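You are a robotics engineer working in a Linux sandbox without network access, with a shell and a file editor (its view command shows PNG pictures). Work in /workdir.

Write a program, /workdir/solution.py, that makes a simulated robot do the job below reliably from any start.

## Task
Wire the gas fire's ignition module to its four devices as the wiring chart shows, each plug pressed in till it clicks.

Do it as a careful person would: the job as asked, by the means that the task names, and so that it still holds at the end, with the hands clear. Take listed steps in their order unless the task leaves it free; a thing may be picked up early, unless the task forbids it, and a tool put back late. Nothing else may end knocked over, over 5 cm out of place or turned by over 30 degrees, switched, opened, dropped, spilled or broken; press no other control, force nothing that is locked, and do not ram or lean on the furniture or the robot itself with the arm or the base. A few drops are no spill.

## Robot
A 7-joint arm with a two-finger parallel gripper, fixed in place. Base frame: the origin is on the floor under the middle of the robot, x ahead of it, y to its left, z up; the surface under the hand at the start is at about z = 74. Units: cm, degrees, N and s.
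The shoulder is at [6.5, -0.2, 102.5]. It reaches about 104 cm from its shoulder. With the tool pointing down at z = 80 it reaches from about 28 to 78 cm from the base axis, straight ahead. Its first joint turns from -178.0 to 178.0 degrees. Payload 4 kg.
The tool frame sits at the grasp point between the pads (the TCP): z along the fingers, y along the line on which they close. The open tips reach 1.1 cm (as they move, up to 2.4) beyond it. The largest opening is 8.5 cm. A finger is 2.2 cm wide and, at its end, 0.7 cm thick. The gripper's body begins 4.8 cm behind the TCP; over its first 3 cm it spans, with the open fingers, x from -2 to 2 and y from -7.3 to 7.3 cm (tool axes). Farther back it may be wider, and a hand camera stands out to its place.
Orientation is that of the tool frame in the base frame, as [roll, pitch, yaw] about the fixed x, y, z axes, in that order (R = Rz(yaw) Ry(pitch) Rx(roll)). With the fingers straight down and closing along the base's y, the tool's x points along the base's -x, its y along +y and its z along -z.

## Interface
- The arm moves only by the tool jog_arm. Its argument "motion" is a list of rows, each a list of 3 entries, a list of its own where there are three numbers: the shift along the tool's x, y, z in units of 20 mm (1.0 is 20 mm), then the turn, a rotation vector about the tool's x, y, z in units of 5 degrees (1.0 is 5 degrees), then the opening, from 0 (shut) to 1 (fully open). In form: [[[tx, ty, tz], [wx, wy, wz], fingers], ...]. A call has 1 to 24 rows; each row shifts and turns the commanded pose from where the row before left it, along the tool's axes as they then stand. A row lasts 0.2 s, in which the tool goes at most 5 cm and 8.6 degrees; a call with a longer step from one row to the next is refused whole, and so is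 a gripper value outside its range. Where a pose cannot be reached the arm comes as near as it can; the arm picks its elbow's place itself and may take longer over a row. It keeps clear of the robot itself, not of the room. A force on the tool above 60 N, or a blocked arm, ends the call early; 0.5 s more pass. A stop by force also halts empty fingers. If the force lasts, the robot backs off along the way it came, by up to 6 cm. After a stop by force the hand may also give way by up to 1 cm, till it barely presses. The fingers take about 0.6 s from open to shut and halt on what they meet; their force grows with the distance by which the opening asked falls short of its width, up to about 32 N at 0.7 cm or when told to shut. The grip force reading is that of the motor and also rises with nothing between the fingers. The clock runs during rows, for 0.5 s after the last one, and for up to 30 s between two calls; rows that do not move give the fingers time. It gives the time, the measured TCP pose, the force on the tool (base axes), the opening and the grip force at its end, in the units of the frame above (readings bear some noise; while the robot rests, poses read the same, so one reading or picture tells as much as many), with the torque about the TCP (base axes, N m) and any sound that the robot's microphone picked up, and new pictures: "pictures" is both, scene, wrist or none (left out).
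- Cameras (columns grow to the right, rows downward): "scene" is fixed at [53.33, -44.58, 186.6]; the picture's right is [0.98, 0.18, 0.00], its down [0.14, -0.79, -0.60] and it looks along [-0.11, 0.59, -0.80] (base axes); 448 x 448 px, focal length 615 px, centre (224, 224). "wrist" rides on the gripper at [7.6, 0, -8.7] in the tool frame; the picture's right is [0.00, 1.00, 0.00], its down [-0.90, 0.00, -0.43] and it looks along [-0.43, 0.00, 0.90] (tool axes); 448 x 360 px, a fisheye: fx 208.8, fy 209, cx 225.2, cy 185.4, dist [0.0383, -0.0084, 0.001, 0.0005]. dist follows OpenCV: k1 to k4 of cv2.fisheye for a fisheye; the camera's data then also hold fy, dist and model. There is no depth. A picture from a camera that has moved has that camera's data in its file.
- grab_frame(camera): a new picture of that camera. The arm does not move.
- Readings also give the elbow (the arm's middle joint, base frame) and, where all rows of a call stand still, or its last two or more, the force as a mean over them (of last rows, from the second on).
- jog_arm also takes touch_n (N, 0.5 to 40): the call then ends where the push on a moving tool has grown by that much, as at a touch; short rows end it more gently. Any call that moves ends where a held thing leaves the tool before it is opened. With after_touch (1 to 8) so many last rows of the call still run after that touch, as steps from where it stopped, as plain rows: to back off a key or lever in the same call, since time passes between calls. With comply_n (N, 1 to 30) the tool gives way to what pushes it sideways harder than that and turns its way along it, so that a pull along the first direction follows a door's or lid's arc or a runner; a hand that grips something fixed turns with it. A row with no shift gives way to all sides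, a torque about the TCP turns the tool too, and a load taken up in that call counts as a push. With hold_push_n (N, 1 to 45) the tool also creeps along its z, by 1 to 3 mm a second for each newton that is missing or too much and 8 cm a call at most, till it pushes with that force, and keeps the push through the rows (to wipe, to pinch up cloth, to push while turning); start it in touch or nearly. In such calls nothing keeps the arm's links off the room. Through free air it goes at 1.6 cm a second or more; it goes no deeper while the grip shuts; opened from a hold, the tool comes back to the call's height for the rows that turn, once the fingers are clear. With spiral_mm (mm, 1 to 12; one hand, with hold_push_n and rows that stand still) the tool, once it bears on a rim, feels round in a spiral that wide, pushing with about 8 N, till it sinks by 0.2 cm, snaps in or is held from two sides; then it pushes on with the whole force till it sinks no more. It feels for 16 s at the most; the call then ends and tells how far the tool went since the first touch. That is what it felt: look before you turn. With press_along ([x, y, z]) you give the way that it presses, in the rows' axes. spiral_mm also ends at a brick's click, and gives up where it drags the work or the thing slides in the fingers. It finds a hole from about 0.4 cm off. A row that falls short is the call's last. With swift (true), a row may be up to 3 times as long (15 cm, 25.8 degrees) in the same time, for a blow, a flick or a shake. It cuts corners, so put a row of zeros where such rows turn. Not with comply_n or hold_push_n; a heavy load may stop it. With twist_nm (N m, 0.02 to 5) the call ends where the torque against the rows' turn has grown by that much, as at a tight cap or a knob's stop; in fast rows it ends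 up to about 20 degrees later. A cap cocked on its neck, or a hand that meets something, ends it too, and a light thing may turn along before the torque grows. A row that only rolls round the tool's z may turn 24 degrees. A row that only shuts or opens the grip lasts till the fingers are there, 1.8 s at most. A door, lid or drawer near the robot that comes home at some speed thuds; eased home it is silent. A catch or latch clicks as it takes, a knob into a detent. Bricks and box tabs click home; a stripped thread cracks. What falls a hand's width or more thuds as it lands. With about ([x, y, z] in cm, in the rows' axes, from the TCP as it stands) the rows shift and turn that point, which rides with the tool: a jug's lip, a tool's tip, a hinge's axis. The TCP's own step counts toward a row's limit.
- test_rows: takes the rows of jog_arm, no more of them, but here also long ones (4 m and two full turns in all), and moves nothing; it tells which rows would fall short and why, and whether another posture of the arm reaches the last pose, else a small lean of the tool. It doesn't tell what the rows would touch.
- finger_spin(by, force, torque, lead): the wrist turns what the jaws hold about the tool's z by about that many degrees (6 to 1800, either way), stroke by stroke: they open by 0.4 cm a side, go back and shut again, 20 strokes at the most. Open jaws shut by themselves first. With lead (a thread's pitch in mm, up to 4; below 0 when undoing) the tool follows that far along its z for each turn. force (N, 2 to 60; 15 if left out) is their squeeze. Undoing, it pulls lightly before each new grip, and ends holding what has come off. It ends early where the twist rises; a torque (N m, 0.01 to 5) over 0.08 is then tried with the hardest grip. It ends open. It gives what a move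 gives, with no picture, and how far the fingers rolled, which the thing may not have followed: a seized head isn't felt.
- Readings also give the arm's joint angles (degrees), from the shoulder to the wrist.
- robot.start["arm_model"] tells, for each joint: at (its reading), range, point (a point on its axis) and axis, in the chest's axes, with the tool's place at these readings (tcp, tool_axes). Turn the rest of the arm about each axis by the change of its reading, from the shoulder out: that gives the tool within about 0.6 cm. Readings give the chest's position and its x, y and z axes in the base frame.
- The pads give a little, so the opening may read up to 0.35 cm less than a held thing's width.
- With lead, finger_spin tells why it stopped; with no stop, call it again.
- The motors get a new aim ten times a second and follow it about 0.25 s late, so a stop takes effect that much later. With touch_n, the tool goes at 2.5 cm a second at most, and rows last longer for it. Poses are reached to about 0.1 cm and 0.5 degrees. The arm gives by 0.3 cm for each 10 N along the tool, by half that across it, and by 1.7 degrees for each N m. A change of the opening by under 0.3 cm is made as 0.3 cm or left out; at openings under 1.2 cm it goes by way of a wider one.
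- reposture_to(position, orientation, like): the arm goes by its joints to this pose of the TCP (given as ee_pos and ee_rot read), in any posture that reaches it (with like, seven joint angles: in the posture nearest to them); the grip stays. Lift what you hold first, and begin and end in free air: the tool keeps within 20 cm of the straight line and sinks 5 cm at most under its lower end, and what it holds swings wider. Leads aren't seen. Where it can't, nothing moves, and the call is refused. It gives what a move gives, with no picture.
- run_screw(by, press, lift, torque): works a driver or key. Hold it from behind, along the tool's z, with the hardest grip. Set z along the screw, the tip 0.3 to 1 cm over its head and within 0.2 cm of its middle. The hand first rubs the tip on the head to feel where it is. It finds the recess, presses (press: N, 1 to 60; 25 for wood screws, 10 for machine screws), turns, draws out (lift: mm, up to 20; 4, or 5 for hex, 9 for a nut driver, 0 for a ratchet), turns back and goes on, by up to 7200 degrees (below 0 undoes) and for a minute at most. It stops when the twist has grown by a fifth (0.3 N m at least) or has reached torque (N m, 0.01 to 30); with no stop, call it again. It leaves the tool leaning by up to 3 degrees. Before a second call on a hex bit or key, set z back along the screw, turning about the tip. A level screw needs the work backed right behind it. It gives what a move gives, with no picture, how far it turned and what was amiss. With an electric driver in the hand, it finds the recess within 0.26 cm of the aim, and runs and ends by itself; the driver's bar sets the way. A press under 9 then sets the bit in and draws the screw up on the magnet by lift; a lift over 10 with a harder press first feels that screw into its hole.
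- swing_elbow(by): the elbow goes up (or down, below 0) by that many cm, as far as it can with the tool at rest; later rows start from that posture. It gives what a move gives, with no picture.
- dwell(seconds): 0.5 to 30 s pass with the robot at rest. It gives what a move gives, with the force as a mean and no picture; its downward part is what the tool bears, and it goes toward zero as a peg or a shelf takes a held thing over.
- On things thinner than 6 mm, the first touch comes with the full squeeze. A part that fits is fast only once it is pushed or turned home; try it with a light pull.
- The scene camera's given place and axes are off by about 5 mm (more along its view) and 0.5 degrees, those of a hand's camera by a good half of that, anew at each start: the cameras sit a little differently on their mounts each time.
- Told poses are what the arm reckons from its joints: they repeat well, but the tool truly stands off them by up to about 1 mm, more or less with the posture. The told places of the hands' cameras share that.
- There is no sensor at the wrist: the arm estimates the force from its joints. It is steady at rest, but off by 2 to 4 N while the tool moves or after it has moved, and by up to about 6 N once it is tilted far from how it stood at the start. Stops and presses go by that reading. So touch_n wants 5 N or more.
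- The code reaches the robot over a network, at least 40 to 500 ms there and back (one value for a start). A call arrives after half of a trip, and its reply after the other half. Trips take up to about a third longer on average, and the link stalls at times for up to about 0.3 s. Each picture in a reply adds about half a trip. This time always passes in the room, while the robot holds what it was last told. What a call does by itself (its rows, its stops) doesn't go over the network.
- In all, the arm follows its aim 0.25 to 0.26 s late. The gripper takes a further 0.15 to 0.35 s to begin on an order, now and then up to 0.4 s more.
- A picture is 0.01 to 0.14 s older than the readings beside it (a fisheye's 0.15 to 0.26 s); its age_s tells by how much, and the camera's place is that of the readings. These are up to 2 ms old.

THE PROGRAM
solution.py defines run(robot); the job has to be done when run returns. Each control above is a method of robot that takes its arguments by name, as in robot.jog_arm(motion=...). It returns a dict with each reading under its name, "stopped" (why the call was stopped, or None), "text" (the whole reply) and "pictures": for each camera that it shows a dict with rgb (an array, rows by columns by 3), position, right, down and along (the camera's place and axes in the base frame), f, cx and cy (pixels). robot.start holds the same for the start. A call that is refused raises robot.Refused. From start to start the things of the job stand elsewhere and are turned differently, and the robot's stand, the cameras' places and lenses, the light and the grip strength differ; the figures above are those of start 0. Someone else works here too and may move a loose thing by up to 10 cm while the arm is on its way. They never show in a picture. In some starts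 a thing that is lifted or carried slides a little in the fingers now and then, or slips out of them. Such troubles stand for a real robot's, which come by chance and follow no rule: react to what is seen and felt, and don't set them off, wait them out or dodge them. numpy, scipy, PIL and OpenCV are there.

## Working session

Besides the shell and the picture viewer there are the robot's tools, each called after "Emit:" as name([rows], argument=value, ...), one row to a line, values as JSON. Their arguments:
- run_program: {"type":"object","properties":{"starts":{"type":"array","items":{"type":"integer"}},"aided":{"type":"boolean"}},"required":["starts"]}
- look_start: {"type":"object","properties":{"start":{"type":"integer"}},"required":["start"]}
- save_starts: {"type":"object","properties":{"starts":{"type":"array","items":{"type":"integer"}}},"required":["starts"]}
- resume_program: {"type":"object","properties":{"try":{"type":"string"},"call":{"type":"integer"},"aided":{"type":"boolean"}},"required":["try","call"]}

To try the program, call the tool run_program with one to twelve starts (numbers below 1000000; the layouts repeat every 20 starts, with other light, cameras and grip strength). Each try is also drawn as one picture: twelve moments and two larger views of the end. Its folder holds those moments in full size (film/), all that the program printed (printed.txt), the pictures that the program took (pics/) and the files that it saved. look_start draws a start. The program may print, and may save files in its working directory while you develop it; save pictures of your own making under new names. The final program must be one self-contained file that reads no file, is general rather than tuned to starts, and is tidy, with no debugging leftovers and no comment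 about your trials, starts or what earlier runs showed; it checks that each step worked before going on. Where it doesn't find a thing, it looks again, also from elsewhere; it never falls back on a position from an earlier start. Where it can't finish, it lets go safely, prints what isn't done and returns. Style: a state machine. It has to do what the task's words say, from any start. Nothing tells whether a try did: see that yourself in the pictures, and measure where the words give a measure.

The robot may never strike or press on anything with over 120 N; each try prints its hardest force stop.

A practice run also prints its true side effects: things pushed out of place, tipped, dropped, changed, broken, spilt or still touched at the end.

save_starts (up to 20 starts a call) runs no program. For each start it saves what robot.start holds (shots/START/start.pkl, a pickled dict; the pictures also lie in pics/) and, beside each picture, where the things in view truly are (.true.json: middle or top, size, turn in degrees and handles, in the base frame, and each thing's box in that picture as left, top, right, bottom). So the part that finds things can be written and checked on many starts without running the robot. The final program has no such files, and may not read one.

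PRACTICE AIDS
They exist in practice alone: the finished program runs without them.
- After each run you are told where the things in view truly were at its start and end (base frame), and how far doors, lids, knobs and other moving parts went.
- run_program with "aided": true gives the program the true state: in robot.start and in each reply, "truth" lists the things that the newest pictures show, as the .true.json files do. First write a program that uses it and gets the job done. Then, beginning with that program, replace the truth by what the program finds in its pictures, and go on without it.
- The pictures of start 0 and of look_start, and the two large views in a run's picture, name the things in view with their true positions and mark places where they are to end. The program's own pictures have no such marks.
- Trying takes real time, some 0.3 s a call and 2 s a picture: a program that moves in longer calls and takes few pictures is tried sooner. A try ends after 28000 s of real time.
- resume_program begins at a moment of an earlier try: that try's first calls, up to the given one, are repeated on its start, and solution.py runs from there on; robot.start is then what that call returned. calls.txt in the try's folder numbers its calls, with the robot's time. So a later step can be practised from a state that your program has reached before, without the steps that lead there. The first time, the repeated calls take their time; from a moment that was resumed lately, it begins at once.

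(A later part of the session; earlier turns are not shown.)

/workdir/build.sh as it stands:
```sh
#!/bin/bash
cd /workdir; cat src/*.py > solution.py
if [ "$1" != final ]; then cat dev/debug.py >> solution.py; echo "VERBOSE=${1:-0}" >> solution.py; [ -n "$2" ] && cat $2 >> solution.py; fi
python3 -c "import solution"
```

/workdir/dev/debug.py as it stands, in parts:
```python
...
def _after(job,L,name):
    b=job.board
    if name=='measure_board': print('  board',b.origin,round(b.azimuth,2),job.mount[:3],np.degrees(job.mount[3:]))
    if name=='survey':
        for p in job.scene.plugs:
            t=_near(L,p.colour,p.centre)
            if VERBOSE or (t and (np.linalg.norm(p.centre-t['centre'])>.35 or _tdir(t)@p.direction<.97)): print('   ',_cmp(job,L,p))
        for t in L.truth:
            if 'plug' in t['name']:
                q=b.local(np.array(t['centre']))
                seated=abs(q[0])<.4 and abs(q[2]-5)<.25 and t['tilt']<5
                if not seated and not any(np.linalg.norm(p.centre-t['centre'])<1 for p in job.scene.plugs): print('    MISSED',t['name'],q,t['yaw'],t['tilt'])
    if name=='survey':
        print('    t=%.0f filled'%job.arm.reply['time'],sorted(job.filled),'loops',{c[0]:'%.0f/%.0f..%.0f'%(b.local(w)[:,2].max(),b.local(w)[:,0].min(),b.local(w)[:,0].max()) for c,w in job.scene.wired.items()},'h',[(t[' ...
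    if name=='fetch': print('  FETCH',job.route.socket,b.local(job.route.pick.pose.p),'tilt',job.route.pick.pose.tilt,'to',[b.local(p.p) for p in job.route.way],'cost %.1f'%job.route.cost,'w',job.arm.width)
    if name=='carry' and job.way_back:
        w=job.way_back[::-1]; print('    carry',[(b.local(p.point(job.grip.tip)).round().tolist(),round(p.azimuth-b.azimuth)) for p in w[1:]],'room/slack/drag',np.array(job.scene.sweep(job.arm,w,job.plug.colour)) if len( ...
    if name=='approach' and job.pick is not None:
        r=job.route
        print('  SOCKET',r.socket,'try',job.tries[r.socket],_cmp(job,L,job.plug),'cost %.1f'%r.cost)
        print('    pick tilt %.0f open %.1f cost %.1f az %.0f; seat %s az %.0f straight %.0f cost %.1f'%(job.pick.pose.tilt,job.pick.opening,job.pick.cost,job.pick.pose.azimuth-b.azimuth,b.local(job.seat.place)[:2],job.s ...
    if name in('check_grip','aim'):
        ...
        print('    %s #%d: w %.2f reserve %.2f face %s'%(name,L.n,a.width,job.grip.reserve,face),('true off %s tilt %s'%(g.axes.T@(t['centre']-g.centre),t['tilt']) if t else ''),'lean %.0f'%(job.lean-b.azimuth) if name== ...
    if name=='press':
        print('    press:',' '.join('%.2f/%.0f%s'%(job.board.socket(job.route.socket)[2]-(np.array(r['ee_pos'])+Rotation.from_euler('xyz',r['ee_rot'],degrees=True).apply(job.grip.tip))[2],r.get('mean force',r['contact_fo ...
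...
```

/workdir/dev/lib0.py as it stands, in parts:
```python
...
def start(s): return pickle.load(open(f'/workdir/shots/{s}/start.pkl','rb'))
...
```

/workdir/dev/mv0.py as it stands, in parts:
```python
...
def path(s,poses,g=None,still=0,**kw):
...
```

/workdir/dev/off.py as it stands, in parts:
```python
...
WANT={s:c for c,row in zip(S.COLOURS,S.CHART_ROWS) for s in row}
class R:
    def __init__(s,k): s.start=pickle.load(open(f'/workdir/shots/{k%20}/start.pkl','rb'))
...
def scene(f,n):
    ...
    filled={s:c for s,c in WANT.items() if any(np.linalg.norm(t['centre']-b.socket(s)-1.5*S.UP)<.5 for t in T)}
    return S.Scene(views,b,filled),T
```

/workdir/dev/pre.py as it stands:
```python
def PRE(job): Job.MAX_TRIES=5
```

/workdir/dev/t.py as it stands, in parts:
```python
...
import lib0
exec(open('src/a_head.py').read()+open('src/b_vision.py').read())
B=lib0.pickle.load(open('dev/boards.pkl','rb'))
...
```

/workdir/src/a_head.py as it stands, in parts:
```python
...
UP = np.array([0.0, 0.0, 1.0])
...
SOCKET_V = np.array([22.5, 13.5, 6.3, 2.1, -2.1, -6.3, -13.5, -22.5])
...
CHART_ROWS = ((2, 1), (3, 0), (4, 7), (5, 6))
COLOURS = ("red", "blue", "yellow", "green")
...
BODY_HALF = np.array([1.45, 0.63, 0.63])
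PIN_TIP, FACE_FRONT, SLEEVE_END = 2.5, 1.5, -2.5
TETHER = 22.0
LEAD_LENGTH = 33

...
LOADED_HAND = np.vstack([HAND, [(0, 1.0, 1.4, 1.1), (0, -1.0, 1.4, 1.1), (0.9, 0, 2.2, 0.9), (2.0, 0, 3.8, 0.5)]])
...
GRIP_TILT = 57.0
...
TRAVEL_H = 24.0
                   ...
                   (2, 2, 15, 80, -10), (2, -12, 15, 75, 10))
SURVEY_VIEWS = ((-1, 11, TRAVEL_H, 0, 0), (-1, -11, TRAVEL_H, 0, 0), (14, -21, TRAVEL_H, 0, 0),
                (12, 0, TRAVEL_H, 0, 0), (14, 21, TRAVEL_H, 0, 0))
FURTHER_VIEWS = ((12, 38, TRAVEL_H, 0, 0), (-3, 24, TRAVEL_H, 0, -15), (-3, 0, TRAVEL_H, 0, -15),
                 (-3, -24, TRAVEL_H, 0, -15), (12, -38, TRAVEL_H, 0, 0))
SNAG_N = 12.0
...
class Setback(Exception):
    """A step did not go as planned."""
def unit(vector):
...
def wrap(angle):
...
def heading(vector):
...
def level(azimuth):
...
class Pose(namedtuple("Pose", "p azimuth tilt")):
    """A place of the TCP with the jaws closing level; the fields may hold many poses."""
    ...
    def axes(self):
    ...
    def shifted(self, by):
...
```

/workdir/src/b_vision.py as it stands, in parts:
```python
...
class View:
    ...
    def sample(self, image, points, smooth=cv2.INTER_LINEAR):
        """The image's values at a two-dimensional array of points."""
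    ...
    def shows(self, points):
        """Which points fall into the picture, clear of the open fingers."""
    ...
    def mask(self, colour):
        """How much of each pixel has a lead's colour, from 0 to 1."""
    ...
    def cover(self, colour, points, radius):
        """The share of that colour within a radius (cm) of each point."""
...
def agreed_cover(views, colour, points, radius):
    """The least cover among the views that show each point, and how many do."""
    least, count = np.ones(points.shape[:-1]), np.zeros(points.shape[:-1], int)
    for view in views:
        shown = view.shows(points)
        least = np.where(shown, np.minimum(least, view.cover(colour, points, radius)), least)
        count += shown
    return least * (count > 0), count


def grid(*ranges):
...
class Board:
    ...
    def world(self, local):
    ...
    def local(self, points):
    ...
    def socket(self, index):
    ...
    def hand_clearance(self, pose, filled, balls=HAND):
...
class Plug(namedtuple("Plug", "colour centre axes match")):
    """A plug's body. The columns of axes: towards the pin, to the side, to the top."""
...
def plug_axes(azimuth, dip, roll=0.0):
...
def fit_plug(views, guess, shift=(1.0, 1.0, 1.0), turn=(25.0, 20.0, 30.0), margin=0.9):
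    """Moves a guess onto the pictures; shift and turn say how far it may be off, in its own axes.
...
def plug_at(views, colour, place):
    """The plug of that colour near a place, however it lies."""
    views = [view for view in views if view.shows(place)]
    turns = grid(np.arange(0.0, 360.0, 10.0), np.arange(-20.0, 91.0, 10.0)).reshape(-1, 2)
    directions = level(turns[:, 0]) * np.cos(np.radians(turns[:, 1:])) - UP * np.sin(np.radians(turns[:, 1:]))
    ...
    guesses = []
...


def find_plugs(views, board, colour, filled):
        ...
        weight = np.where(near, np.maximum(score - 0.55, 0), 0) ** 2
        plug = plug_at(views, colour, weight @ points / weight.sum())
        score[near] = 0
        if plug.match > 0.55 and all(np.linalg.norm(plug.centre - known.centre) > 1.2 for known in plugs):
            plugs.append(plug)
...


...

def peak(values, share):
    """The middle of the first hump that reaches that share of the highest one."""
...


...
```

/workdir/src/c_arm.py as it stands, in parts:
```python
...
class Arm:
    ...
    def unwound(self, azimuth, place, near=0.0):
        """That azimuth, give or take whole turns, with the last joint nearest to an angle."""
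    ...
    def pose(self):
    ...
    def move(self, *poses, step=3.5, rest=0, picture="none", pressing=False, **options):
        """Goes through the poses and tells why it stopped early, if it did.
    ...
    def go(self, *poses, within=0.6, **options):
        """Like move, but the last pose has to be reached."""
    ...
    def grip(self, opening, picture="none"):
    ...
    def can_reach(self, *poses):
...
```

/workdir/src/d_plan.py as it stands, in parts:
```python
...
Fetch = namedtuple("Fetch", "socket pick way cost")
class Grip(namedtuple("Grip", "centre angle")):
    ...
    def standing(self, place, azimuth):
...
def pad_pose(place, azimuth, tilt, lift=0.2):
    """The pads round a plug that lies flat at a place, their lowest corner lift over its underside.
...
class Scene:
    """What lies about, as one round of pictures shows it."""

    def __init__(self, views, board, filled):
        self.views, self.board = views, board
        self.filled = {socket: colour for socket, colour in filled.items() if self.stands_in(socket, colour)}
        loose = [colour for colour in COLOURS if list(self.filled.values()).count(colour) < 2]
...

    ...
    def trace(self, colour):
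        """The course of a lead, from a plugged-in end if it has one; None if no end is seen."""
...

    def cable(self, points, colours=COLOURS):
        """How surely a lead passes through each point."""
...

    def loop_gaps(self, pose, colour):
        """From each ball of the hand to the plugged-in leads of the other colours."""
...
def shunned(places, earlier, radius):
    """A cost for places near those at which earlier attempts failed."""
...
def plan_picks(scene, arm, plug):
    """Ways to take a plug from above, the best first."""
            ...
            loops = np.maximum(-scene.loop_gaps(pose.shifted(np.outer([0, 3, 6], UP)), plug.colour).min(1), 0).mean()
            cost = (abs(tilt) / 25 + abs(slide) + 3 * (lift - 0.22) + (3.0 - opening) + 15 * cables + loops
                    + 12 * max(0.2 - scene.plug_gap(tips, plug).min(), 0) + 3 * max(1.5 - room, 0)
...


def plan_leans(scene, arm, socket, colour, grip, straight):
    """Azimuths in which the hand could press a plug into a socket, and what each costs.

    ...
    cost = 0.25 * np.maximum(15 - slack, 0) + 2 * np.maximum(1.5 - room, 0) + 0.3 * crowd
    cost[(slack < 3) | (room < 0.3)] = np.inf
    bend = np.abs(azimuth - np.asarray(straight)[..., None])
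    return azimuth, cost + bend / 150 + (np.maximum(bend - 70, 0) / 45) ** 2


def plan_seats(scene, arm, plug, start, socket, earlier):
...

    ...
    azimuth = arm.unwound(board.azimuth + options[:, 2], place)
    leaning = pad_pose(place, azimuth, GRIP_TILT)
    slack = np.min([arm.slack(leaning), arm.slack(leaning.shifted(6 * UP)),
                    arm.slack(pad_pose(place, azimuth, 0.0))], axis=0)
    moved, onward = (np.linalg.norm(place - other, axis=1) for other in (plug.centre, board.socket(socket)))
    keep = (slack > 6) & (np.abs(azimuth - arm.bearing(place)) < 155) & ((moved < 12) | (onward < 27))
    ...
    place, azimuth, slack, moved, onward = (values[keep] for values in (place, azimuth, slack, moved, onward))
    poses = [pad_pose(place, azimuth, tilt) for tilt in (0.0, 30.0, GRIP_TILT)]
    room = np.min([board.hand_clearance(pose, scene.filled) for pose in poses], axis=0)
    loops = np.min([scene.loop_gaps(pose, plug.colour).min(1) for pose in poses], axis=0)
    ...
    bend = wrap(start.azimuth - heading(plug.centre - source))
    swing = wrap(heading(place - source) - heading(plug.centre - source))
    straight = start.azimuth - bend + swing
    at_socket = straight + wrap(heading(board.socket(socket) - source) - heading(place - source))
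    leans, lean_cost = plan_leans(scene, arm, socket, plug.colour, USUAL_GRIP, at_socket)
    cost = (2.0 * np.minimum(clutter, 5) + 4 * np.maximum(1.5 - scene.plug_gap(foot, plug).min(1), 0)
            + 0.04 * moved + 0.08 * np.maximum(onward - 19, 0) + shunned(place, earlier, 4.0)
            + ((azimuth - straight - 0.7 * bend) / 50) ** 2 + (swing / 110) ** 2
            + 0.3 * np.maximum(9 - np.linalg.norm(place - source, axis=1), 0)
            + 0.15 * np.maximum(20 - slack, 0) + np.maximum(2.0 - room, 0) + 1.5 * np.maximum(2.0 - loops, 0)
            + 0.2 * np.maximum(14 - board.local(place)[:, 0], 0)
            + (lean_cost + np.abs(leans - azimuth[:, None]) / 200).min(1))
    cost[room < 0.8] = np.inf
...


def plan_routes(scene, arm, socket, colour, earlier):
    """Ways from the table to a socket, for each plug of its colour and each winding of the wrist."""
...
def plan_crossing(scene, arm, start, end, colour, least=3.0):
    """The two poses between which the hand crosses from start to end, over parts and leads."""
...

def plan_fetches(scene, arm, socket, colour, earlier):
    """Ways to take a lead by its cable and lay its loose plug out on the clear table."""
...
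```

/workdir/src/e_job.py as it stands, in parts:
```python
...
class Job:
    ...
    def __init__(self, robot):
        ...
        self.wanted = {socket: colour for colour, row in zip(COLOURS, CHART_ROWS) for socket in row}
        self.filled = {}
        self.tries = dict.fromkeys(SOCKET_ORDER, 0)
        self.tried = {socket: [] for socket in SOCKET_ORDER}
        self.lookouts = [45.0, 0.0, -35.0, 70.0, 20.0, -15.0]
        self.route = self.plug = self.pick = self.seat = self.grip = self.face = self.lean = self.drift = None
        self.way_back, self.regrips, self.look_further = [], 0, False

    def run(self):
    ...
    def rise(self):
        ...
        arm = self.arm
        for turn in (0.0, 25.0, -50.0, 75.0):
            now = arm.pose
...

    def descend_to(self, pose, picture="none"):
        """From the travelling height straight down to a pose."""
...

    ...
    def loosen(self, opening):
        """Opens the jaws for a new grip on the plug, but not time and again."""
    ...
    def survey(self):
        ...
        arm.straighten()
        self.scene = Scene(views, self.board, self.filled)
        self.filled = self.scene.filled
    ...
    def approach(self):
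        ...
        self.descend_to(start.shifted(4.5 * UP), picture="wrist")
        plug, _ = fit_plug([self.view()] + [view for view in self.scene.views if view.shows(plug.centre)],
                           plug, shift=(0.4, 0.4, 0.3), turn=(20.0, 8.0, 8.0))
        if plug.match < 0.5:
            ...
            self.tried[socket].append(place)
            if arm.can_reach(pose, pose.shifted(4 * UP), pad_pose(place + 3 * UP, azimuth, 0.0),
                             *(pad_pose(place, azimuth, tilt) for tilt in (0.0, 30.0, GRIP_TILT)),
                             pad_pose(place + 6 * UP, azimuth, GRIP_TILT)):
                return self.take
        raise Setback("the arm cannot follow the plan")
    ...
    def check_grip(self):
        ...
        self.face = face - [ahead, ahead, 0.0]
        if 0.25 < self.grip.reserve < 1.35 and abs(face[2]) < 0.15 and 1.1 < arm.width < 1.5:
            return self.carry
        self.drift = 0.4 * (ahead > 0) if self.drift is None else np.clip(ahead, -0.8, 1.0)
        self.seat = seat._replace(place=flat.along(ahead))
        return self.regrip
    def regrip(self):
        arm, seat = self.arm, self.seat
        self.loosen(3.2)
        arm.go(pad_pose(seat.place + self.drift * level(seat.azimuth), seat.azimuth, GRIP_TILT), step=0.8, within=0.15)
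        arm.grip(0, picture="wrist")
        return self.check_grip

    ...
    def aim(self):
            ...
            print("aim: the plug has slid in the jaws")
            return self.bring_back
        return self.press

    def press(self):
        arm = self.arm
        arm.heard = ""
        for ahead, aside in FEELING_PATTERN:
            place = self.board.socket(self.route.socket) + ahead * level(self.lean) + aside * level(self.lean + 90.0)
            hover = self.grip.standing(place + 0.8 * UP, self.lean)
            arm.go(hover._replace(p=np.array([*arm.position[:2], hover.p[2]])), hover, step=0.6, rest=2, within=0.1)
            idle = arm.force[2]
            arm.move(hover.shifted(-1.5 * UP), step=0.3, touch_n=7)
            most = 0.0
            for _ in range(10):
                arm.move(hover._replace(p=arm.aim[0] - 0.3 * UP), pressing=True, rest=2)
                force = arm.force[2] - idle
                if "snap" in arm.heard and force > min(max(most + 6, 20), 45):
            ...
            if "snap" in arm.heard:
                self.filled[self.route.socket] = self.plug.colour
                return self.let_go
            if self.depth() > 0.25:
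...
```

View /workdir/runs/016_start14/sheet.png

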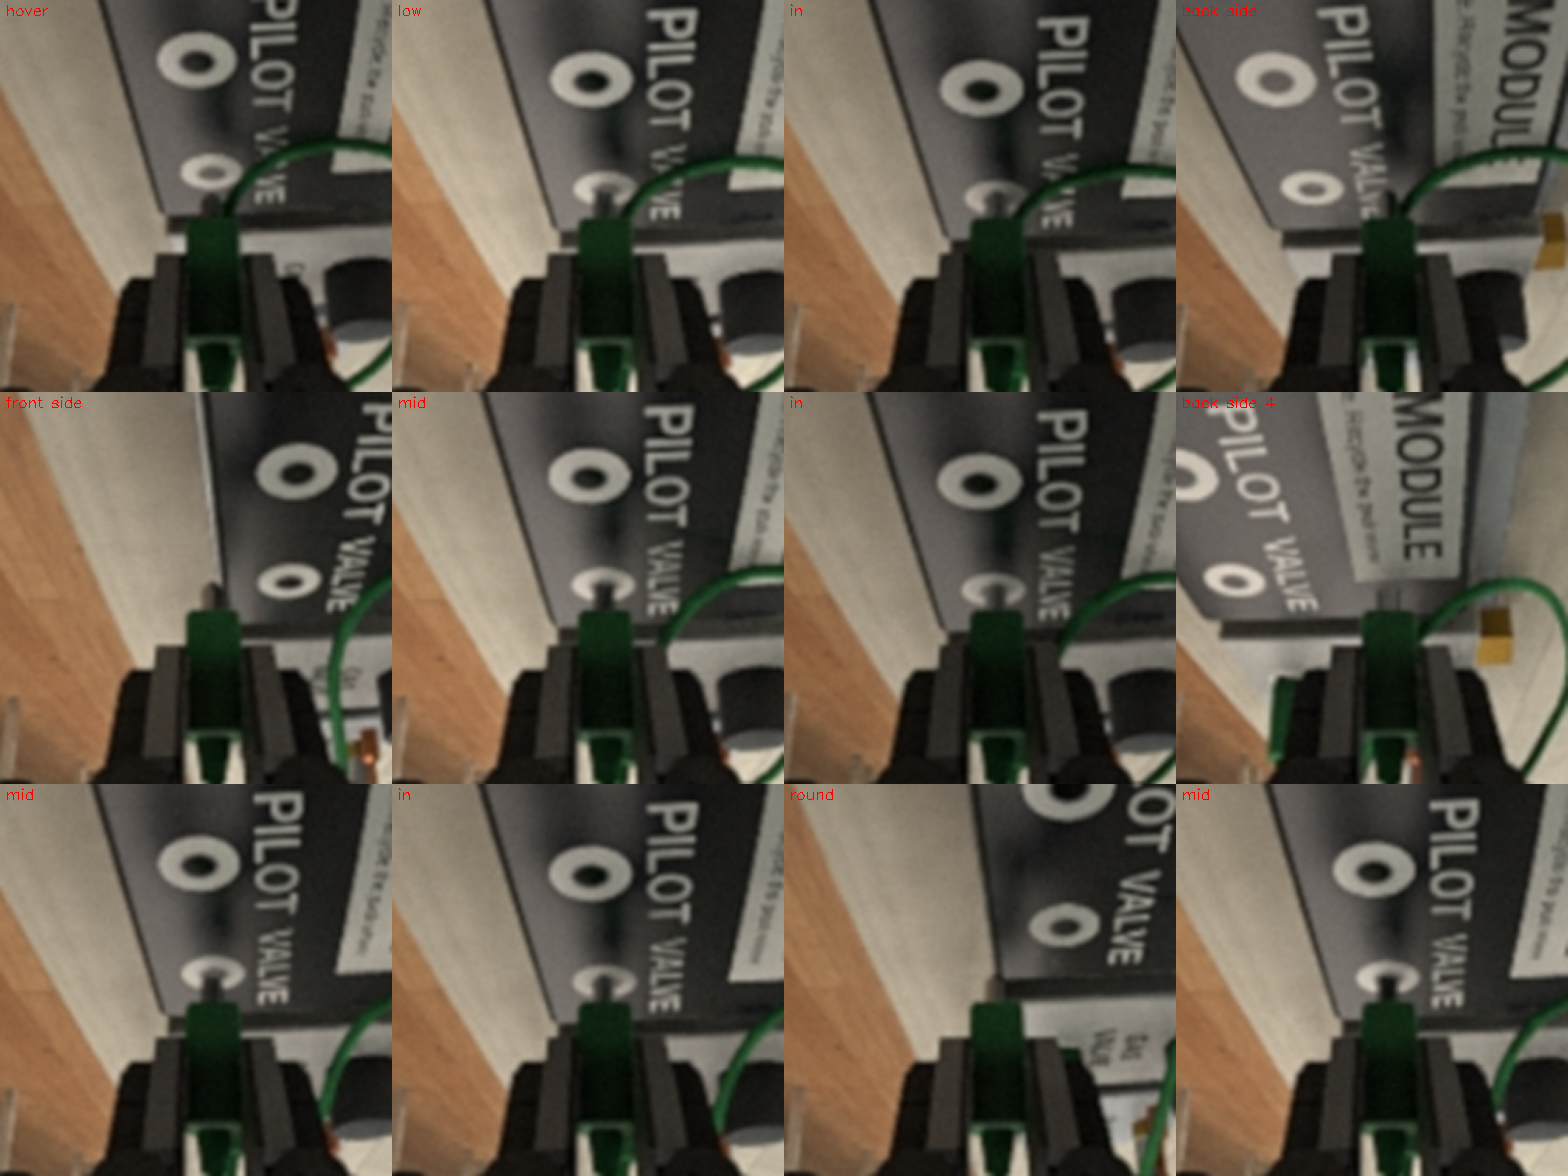

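```bash
cd /workdir && rm -rf dev/src_v3 && cp -r src dev/src_v3 && python3 - <<'E'
import re
def sub(f,a,b):
    s=open(f).read(); assert s.count(a)==1,(f,a,s.count(a)); open(f,'w').write(s.replace(a,b))
H,V,A,P,J=['src/'+n for n in('a_head.py','b_vision.py','c_arm.py','d_plan.py','e_job.py')]
sub(H,'''SURVEY_VIEWS = ((-1, 11, TRAVEL_H, 0, 0), (-1, -11, TRAVEL_H, 0, 0), (14, -21, TRAVEL_H, 0, 0),
                (12, 0, TRAVEL_H, 0, 0), (14, 21, TRAVEL_H, 0, 0))
''','''# The far row comes first, so that a lead which hangs on the hand slides off over the table.
SURVEY_VIEWS = ((15, 21, TRAVEL_H, 0, 0), (14, 0, TRAVEL_H, 0, 0), (15, -21, TRAVEL_H, 0, 0),
                (-1, -11, TRAVEL_H, 0, 0), (-1, 11, TRAVEL_H, 0, 0))
''')
sub(H,'''PIN_TIP, FACE_FRONT, SLEEVE_END = 2.5, 1.5, -2.5
''','''PIN_TIP, FACE_FRONT, SLEEVE_END = 2.5, 1.5, -2.5
FACE_LENGTH = 2.84
''')
sub(V,'''    """The least cover among the views that show each point, and how many do."""
    least, count = np.ones(points.shape[:-1]), np.zeros(points.shape[:-1], int)
    for view in views:
        shown = view.shows(points)
        least = np.where(shown, np.minimum(least, view.cover(colour, points, radius)), least)
        count += shown
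    return least * (count > 0), count
''','''    """The cover that the views of each point agree on, and their number; a few may be blocked."""
    shown = np.array([view.shows(points) for view in views])
    covers = np.sort(np.where(shown, [view.cover(colour, points, radius) for view in views], 1.0), axis=0)
    count = shown.sum(0)
    return np.take_along_axis(covers, np.maximum(count - 1, 0)[None] // 3, 0)[0] * (count > 0), count


def open_views(views, colour, place):
    """The views in which nothing hides a plug at that place."""
    return [view for view in views if view.shows(place) and view.cover(colour, place, 0.55) > 0.5]
''')
sub(V,'''    views = [view for view in views if view.shows(place)]
    turns =''','''    turns =''')
sub(V,'''        plug = plug_at(views, colour, weight @ points / weight.sum())
        score[near] = 0
        if plug.match''','''        place = weight @ points / weight.sum()
        score[near] = 0
        if len(open_views(views, colour, place)) < 2:
            continue
        plug = plug_at(open_views(views, colour, place), colour, place)
        if plug.match''')
sub(V,'''def peak(values, share):''','''def lead_at_pin(view, plug):
    """Whether a lead shows round a held plug's pin, where the plug would come down on it."""
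    zone = grid(np.arange(1.0, 2.7, 0.08), np.arange(-1.1, 1.11, 0.08), [BODY_HALF[2]])[:, :, 0]
    coloured = sum(view.sample(view.mask(colour), plug.centre + zone @ plug.axes.T) for colour in COLOURS)
    beside = (zone[..., 0] > FACE_FRONT + 0.25) | (np.abs(zone[..., 1]) > BODY_HALF[1] + 0.27)
    return np.mean(coloured[beside] > 0.5) > 0.025


def peak(values, share):''')
sub(P,'''    def __init__(self, views, board, filled):
        self.views, self.board = views, board
''','''    def __init__(self, views, board, filled, leans):
        self.views, self.board, self.leans = views, board, leans
''')
sub(P,'''    def cable(self, points''','''    def untwisted(self, socket):
        """The lean at a socket that leaves its lead without twist: the mirror image of the other end's."""
        mate = next(sum(row) - socket for row in CHART_ROWS if socket in row)
        if mate in self.filled:
            return 2 * self.board.azimuth - self.leans[mate]
        return self.board.azimuth + 120.0 * np.sign(SOCKET_V[socket] - SOCKET_V[mate])

    def cable(self, points''')
sub(P,'''            cost = (abs(tilt) / 25 + abs(slide)''','''            cost = (abs(tilt) / 25 + max(-tilt - plug.dip, 0) / 20 + abs(slide)''')
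sub(P,'''    cost[(slack < 3) | (room < 0.3)] = np.inf
    bend = np.abs(azimuth - np.asarray(straight)[..., None])
    return azimuth, cost + bend / 150 + (np.maximum(bend - 70, 0) / 45) ** 2
''','''    cost += (wrap(azimuth - scene.untwisted(socket)) / 70) ** 2
    cost[(slack < 3) | (room < 0.3)] = np.inf
    bend = np.abs(azimuth - np.asarray(straight)[..., None])
    return azimuth, cost + (bend / 90) ** 2 + (np.maximum(bend - 55, 0) / 35) ** 2


def towed(end, towards, length):
    """Where the loose end of a lead comes to lie when its other end is drawn to a place."""
    span = (end - towards) * [1, 1, 0]
    distance = np.linalg.norm(span, axis=-1, keepdims=True) + 1e-6
    return end - span * np.maximum(1 - length / distance, 0)
''')
sub(P,'''    leaning = pad_pose(place, azimuth, GRIP_TILT)
    slack = np.min([arm.slack(leaning), arm.slack(leaning.shifted(6 * UP)),
                    arm.slack(pad_pose(place, azimuth, 0.0))], axis=0)
''','''    tilts = np.linspace(start.tilt + plug.dip, GRIP_TILT, 3)
    slack = np.min([arm.slack(pad_pose(place + lift * UP, azimuth, tilt)) for tilt in tilts for lift in (0, 6)], axis=0)
''')
sub(P,'''    poses = [pad_pose(place, azimuth, tilt) for tilt in (0.0, 30.0, GRIP_TILT)]
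''','''    poses = [pad_pose(place, azimuth, tilt) for tilt in tilts]
''')
sub(P,'''    swing = wrap(heading(place - source) - heading(plug.centre - source))
    straight = start.azimuth - bend + swing
''','''    swing = wrap(heading(place - source) - heading(plug.centre - source))
    straight = start.azimuth - bend + swing
    stranded = 0.0
    if not tethered:
        source = towed(source, place, LEAD_LENGTH + 2)
        stranded = np.maximum(5.5 - board.distance(towed(source, board.socket(socket), LEAD_LENGTH - 3)), 0)
''')
sub(P,'''            + 0.2 * np.maximum(14 - board.local(place)[:, 0], 0)
''','''            + 0.2 * np.maximum(14 - board.local(place)[:, 0], 0) + 0.8 * stranded
''')
s=open(P).read(); i=s.index('def plan_fetches')
s=s[:i]+'''def plan_landing(scene, arm, colour, root, pose, sense, back):
    """The way on which a lead, held back cm from its loose plug, is laid out on the table, and its cost.

    root is where the lead comes from; sense tells whether the hand, now at pose, faces the plug."""
    board, tail = scene.board, min(back + 2.5, 15.0)
    lift = min(back + 9.0, 19.0)
    span = np.sqrt(max((LEAD_LENGTH - back - 4) ** 2 - (lift - 7.5) ** 2, 100))
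    sides = np.arange(-50.0, 51.0, 10.0)
    azimuth = board.azimuth + sides

    def out(distance, height):
        return root * [1, 1, 0] + distance * level(azimuth) + (board.origin[2] + height) * UP

    facing = arm.unwound(azimuth + 90.0 * (1 - sense), out(15.0, 0.0))
    over, down = (Pose(place, facing, 0.0 * sides) for place in (
        out(min(span, 20 - 0.35 * tail), lift), out(min(span, max(20 - 0.8 * tail, 13)), 2.5 + 0.3 * tail)))
    strip = np.stack([out(distance, 0.2) for distance in np.arange(15.0, 24.0, 0.5)], 1)
    cost = (np.abs(sides) / 40 + np.abs(facing - pose.azimuth) / 90
            + (scene.cable(strip, [c for c in COLOURS if c != colour]) > 0.35).sum(1)
            + 3 * np.maximum(1.5 - board.hand_clearance(down, scene.filled, LOADED_HAND), 0)
            + np.maximum(1.0 - scene.loop_gaps(down, colour).min(1), 0)
            + 0.3 * np.maximum(25 - arm.slack(down._replace(p=out(22.0, 6.0))), 0)
            + 0.3 * np.maximum(8 - arm.slack(over), 0))
    over, down = (Pose(*(field[cost.argmin()] for field in poses)) for poses in (over, down))
    return [*plan_crossing(scene, arm, pose, over, colour, 0.0), down], cost.min()


def plan_fetches(scene, arm, socket, colour, earlier):
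    """Ways to take a lead by its cable and lay its loose plug out on the clear table."""
    board = scene.board
    tethered = colour in scene.wired
    course = scene.wired[colour] if tethered else scene.trace(colour)
    if course is None:
        return
    for back in range(2, 18) if tethered else range(2, LEAD_LENGTH - 1, 2):
        here, onward = course[-1 - back], unit(course[-back] - course[-2 - back])
        root = course[0] if tethered else board.world([0, np.clip(board.local(here)[1], -15, 15), 0])
        for sense in (1, -1) if scene.cable(here[None], [colour])[0] > 0.1 else ():
            hold = Plug(colour, here, plug_axes(heading(sense * onward), -sense * np.degrees(np.arcsin(onward[2]))), 1.0)
            for pick in plan_picks(scene, arm, hold)[:1]:
                way, cost = plan_landing(scene, arm, colour, root, pick.pose, sense, back if tethered else 4)
                yield Fetch(socket, pick, way, pick.cost + cost + 0.4 * back * tethered
                            + shunned(pick.pose.p, earlier, 2.0))
'''
open(P,'w').write(s)
sub(J,'''        self.filled = {}
''','''        self.filled, self.leans = {}, {}
''')
sub(J,'''self.lean = self.drift = None
        self.way_back, self.regrips, self.look_further = [], 0, False
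''','''self.lean = self.drift = None
        self.way_back, self.regrips, self.tipped, self.look_further = [], 0, 0.0, False
''')
sub(J,'Scene(views, self.board, self.filled)','Scene(views, self.board, self.filled, self.leans)')
s=open(J).read(); i=s.index('        for turn in (0.0, 25.0'); j=s.index('    def descend_to')
s=s[:i]+'''        for turn, limit in ((0, SNAG_N), (-50, SNAG_N), (100, SNAG_N), (-50, SNAG_N), (0, 40.0)):
            u, v, h = self.board.local(arm.position)
            if h > TRAVEL_H - 1:
                return
            if turn:
                eased = arm.pose.shifted(-2.0 * UP * (h > 10))
                arm.move(eased, Pose(eased.p, eased.azimuth + turn, eased.tilt / 2), touch_n=SNAG_N)
            clear = arm.pose.shifted(np.clip(TRAVEL_H - 6 - h, 0, 18 if u < 18 else 6) * UP)
            if not (self.filled and arm.move(clear, touch_n=limit)):
                arm.move(clear, self.over(min(u, 22.0), v, TRAVEL_H)._replace(azimuth=clear.azimuth))
        if self.board.local(arm.position)[2] < TRAVEL_H - 3:
            raise Setback("the hand is caught")

'''+s[j:]
open(J,'w').write(s)
sub(J,'''        plug, _ = fit_plug([self.view()] + [view for view in self.scene.views if view.shows(plug.centre)],
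''','''        plug, _ = fit_plug([self.view(), *open_views(self.scene.views, plug.colour, plug.centre)],
''')
sub(J,'''            if arm.can_reach(pose, pose.shifted(4 * UP), pad_pose(place + 3 * UP, azimuth, 0.0),
                             *(pad_pose(place, azimuth, tilt) for tilt in (0.0, 30.0, GRIP_TILT)),
                             pad_pose(place + 6 * UP, azimuth, GRIP_TILT)):
''','''            lean = [pad_pose(place, azimuth, tilt) for tilt in np.linspace(pose.tilt + self.plug.dip, GRIP_TILT, 3)]
            if arm.can_reach(pose, pose.shifted(4 * UP), lean[0].shifted(3 * UP), *lean, lean[-1].shifted(6 * UP)):
''')
sub(J,'''        self.drift = None
        return self.check_grip
''','''        self.drift, self.tipped = None, 0.0
        return self.check_grip
''')
sub(J,'''        if 0.25 < self.grip.reserve < 1.35 and abs(face[2]) < 0.15 and 1.1 < arm.width < 1.5:
            return self.carry
        self.drift = 0.4 * (ahead > 0) if self.drift is None else np.clip(ahead, -0.8, 1.0)
''','''        # A plug that its lead has tipped looks longer or shorter than a flat one.
        stretch = abs(face[0] - face[1] - FACE_LENGTH)
        if stretch > (0.22 if self.tipped else 0.125):
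            self.tipped = max(self.tipped, min(0.5 + 1.5 * stretch, 1.3))
        elif 0.25 < self.grip.reserve < 1.35 and abs(face[2]) < 0.15 and 1.1 < arm.width < 1.5:
            return self.carry
        self.drift = 0.4 * (ahead > 0.4) if self.drift is None else np.clip(ahead, -0.8, 1.0)
''')
sub(J,'''        self.loosen(3.2)
        arm.go(pad_pose(seat.place + self.drift * level(seat.azimuth), seat.azimuth, GRIP_TILT), step=0.8, within=0.15)
        arm.grip(0, picture="wrist")
''','''        pose = pad_pose(seat.place + self.drift * level(seat.azimuth), seat.azimuth, GRIP_TILT)
        self.loosen(3.2)
        arm.go(pose.shifted(self.tipped * UP), step=0.8, within=0.15)
        if self.tipped:
            # Held lightly and high, a tipped plug is pressed flat on the table.
            arm.grip(1.1)
            idle = arm.force[2]
            for _ in range(12):
                arm.move(pose._replace(p=arm.aim[0] - 0.3 * UP), pressing=True, rest=2)
                if arm.position[2] < pose.p[2] + 0.1 or arm.force[2] - idle > 30:
                    break
            arm.move(arm.pose._replace(azimuth=pose.azimuth, tilt=pose.tilt), pressing=True)
        arm.grip(0, picture="wrist")
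''')
sub(J,'''            return self.bring_back
        return self.press

''','''            return self.bring_back
        return self.clear_socket

    def clear_socket(self):
        arm = self.arm
        low = self.grip.standing(self.board.socket(self.route.socket) + 0.25 * UP, self.lean)
        for reach in (2.0, 3.0):
            arm.go(low, step=0.6, within=0.15, picture="wrist")
            if not lead_at_pin(self.view(), self.grip.plug(self.plug.colour, arm)):
                break
            for u, v in ((reach, 0), (-reach, 0), (0, 0.6 * reach), (0, -0.6 * reach)):
                arm.move(low.shifted([u, v, 0] @ self.board.axes), step=0.6, touch_n=6)
                arm.move(low, step=0.6)
        return self.press

''')
sub(J,'''                self.filled[self.route.socket] = self.plug.colour
''','''                self.filled[self.route.socket], self.leans[self.route.socket] = self.plug.colour, self.lean
''')
sub(J,'''            hover = self.grip.standing(place + 0.8 * UP, self.lean)
''','''            hover = self.grip.standing(place + 0.5 * UP, self.lean)
''')
sub(J,'arm.move(hover.shifted(-1.5 * UP), step=0.3, touch_n=7)','arm.move(hover.shifted(-1.2 * UP), step=0.3, touch_n=7)')
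sub('dev/off.py','return S.Scene(views,b,filled),T','return S.Scene(views,b,filled,{k:b.azimuth+120*np.sign(S.SOCKET_V[k])*(1 if k in(0,1,6,7) else -1) for k in filled}),T')
sub('dev/debug.py',"    if name=='press':","    if name=='clear_socket' and L.n-L.first>3: print('    SWEPT',L.first,L.n)\n    if name=='regrip' and job.tipped: print('    FLATTEN %.2f'%job.tipped,' '.join('%.2f/%.0f'%(r['ee_pos'][2]-74,r.get('mean force',r['contact_force'])[2]) for n,_,st,_,r,_ in L.log if n>L.first and 'ee_pos' in r))\n    if name=='press':")
E
./build.sh 0 dev/pre.py; python3 - <<'E'
import sys,time; sys.path.insert(0,'/workdir/dev')
import off,numpy as np; S=off.S
def show(f,n,socket):
    t0=time.time(); sc,T=off.scene(f,n); b=sc.board; a=off.arm(f); t1=time.time()
    print(f,n,socket,'filled',list(sc.filled),[(p.colour[0],b.local(p.centre).round(1).tolist(),round(p.match,2)) for p in sc.plugs])
    for r in S.plan_routes(sc,a,socket,off.WANT[socket],[]):
        s=r.seats[0]; az,c=S.plan_leans(sc,a,socket,off.WANT[socket],S.USUAL_GRIP,s.straight)
        print('   route %.1f'%r.cost,b.local(r.plug.centre)[:2],'az %.0f'%(r.start.azimuth-b.azimuth),'seat',b.local(s.place)[:2],'%.0f'%(s.azimuth-b.azimuth),'straight %.0f lean %.0f (%.1f)'%(s.straight-b.azimuth,az[c.argmin()]-b.azimuth,c.min()))
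    t2=time.time()
    if off.WANT[socket] in sc.wired:
        for x in sorted(S.plan_fetches(sc,a,socket,off.WANT[socket],[]),key=lambda x:x.cost)[:2]: print('   fetch %.1f'%x.cost,b.local(x.pick.pose.p),[b.local(p.p) for p in x.way])
    print('   times %.1f %.1f %.1f'%(t1-t0,t2-t1,time.time()-t2))
show('014_start14',0,6); show('014_start14',40,5); show('014_start14',70,1); show('014_start14',140,0); show('014_start14',220,7); show('014_start14',262,4); show('014_start14',280,4)
show('014_start8',0,6); show('014_start8',190,1); show('014_start8',265,0); show('014_start8',318,7)
E
```

```text
014_start14 0 6 filled [] [('r', [14.4, -11.2, 0.7], np.float64(0.91)), ('r', [18.6, -1.1, 0.7], np.float64(0.91)), ('b', [19.7, 13.9, 0.7], np.float64(0.92)), ('b', [21.1, 3.0, 0.7], np.float64(0.9)), ('y', [15.1, 33.3, 0.5], np.float64(0.94)), ('y', [20.7, 23.8, 0.6], np.float64(0.93)), ('g', [25.0, -31.0, 0.7], np.float64(0.95)), ('g', [20.6, -20.8, 0.7], np.float64(0.92))]
   route 4.0 [ 20.64 -20.84] az -156 seat [ 13. -18.] -120 straight -215 lean -162 (0.7)
   times 4.1 1.0 0.0
014_start14 40 5 filled [6] [('r', [18.6, -1.1, 0.6], np.float64(0.92)), ('r', [14.4, -11.2, 0.6], np.float64(0.9)), ('b', [19.6, 13.9, 0.7], np.float64(0.92)), ('b', [21.1, 3.0, 0.7], np.float64(0.9)), ('y', [15.1, 33.2, 0.7], np.float64(0.95)), ('y', [20.7, 23.7, 0.8], np.float64(0.93)), ('g', [23.6, -30.1, 0.5], np.float64(0.96))]
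   route 3.8 [ 23.6  -30.07] az -45 seat [ 22. -24.] -30 straight 90 lean 107 (0.1)
   fetch 4.6 [ 17.01 -23.93   2.6 ] [array([ 17.01, -23.93,  16.  ]), array([15.47, -7.48, 16.  ]), array([12.01, -8.73,  5.35])]
   fetch 4.7 [ 16.39 -23.16   2.6 ] [array([ 16.39, -23.16,  17.  ]), array([15.14, -7.6 , 17.  ]), array([12.01, -8.73,  5.65])]
   times 3.8 0.9 5.4
014_start14 70 1 filled [5, 6] [('r', [14.3, -11.1, 0.8], np.float64(0.89)), ('r', [18.6, -1.0, 0.8], np.float64(0.87)), ('b', [19.6, 13.9, 0.7], np.float64(0.92)), ('b', [21.0, 3.0, 0.8], np.float64(0.75)), ('y', [15.0, 33.2, 0.6], np.float64(0.93)), ('y', [20.6, 23.7, 0.7], np.float64(0.93))]
   route 7.0 [ 14.33 -11.12] az -203 seat [23.5  8. ] -0 straight 142 lean 124 (0.0)
   route 6.0 [ 14.33 -11.12] az 157 seat [14.5  6. ] 90 straight 142 lean 124 (0.0)
   route 12.1 [18.57 -1.04] az -203 seat [11.5 -2. ] -120 straight -240 lean -146 (5.4)
   route 3.6 [18.57 -1.04] az 157 seat [14.5 20. ] 105 straight 120 lean 117 (0.0)
   times 3.7 7.2 0.0
014_start14 140 0 filled [2, 1, 5, 6] [('b', [19.6, 13.9, 0.7], np.float64(0.92)), ('b', [21.1, 3.0, 0.7], np.float64(0.89)), ('y', [15.1, 33.2, 0.7], np.float64(0.95)), ('y', [20.7, 23.7, 0.7], np.float64(0.93))]
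   route 9.4 [19.65 13.88] az -172 seat [13. 16.] -105 straight -223 lean -126 (5.3)
   route 5.9 [19.65 13.88] az 188 seat [22. 16.] 90 straight 137 lean 129 (0.0)
   route 4.2 [21.06  2.98] az -172 seat [26.5 12. ] -75 straight 156 lean 137 (0.1)
   times 3.7 4.3 0.0
014_start14 220 7 filled [2, 1, 3, 0, 5, 6] [('y', [15.1, 33.3, 0.5], np.float64(0.93)), ('y', [20.6, 23.8, 0.6], np.float64(0.92))]
   route 7.8 [15.05 33.3 ] az -151 seat [ 19. -16.] -60 straight -116 lean -117 (0.0)
   route 5.5 [20.64 23.75] az -150 seat [ 14.5 -24. ] -105 straight -114 lean -117 (0.0)
   times 3.8 2.5 0.0
014_start14 262 4 filled [2, 1, 3, 0, 7, 5, 6] [('y', [8.5, 6.1, 0.7], np.float64(0.6))]
   fetch 9.1 [ 9.45 -8.32  3.56] [array([ 9.45, -8.32, 19.  ]), array([ 10.84, -16.24,  19.  ]), array([ 10.84, -16.24,   6.85])]
   fetch 9.1 [ 9.3  -9.22  4.01] [array([ 9.3 , -9.22, 19.  ]), array([  9.63, -16.94,  19.  ]), array([  9.63, -16.94,   7.  ])]
   times 8.1 0.0 5.6
014_start14 280 4 filled [2, 1, 3, 0, 7, 5, 6] [('y', [19.7, -25.3, 0.6], np.float64(0.9))]
   fetch 6.0 [ 16.48 -25.88  12.22] [array([ 16.48, -25.88,  19.  ]), array([ 11.58, -16.18,  19.  ]), array([ 10.85, -16.6 ,   6.55])]
   fetch 6.3 [ 15.66 -25.88  12.61] [array([ 15.66, -25.88,  19.  ]), array([ 10.43, -16.84,  19.  ]), array([ 10.43, -16.84,   6.85])]
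   times 3.8 0.0 2.5
014_start8 0 6 filled [] [('r', [20.2, -0.9, 0.7], np.float64(0.97)), ('r', [13.9, 8.0, 0.7], np.float64(0.96)), ('b', [12.7, 14.7, 0.6], np.float64(0.96)), ('b', [12.5, 3.7, 0.7], np.float64(0.92)), ('y', [19.2, 28.9, 0.7], np.float64(0.96)), ('y', [21.9, 18.2, 0.7], np.float64(0.95)), ('g', [28.1, -20.2, 0.6], np.float64(0.99)), ('g', [21.6, -11.3, 0.7], np.float64(0.97))]
   route 2.9 [ 21.63 -11.25] az -144 seat [ 14.5 -18. ] -105 straight -193 lean -144 (0.4)
   times 5.7 1.2 0.0
014_start8 190 1 filled [6] [('r', [14.0, 8.0, 0.8], np.float64(0.97)), ('r', [20.2, -1.0, 0.8], np.float64(0.96)), ('b', [12.7, 14.6, 0.7], np.float64(0.97)), ('b', [12.5, 3.7, 0.8], np.float64(0.94)), ('y', [19.2, 28.9, 0.7], np.float64(0.96)), ('y', [21.9, 18.2, 0.7], np.float64(0.95)), ('g', [20.2, -11.0, 0.8], np.float64(0.91))]
   route 5.2 [13.96  7.98] az -152 seat [11.5 -4. ] -120 straight -216 lean -145 (2.7)
   route 2.9 [20.16 -0.99] az -144 seat [23.5  8. ] -60 straight 158 lean 125 (0.1)
   times 5.4 3.5 0.0
014_start8 265 0 filled [2, 1, 6] [('b', [12.3, 2.8, 0.7], np.float64(0.84)), ('b', [8.5, 14.6, 1.8], np.float64(0.79)), ('y', [19.2, 28.9, 0.6], np.float64(0.95)), ('y', [21.8, 18.2, 0.7], np.float64(0.68)), ('g', [20.2, -11.0, 0.7], np.float64(0.92))]
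   route 5.8 [12.32  2.81] az -133 seat [20.5 10. ] -75 straight 137 lean 130 (0.0)
   times 4.2 1.8 0.0
014_start8 318 7 filled [2, 1, 0, 6] [('y', [19.2, 28.9, 0.7], np.float64(0.96)), ('y', [21.9, 18.2, 0.7], np.float64(0.94)), ('g', [20.2, -11.0, 0.7], np.float64(0.91))]
   route 7.3 [19.2  28.91] az -166 seat [13. 22.] -105 straight -118 lean -121 (0.0)
   route 10.6 [19.2  28.91] az 194 seat [26.5 26. ] 75 straight -118 lean -121 (0.0)
   route 5.3 [21.87 18.25] az -166 seat [ 13. -10.] -120 straight -111 lean -113 (0.0)
   times 6.0 6.0 0.0
```

```bash
cd /workdir && sed -i 's/MAX_TRIES=5/MAX_TRIES=4/' dev/pre.py && ./build.sh 0 dev/pre.py
```

```text
(no output)
```

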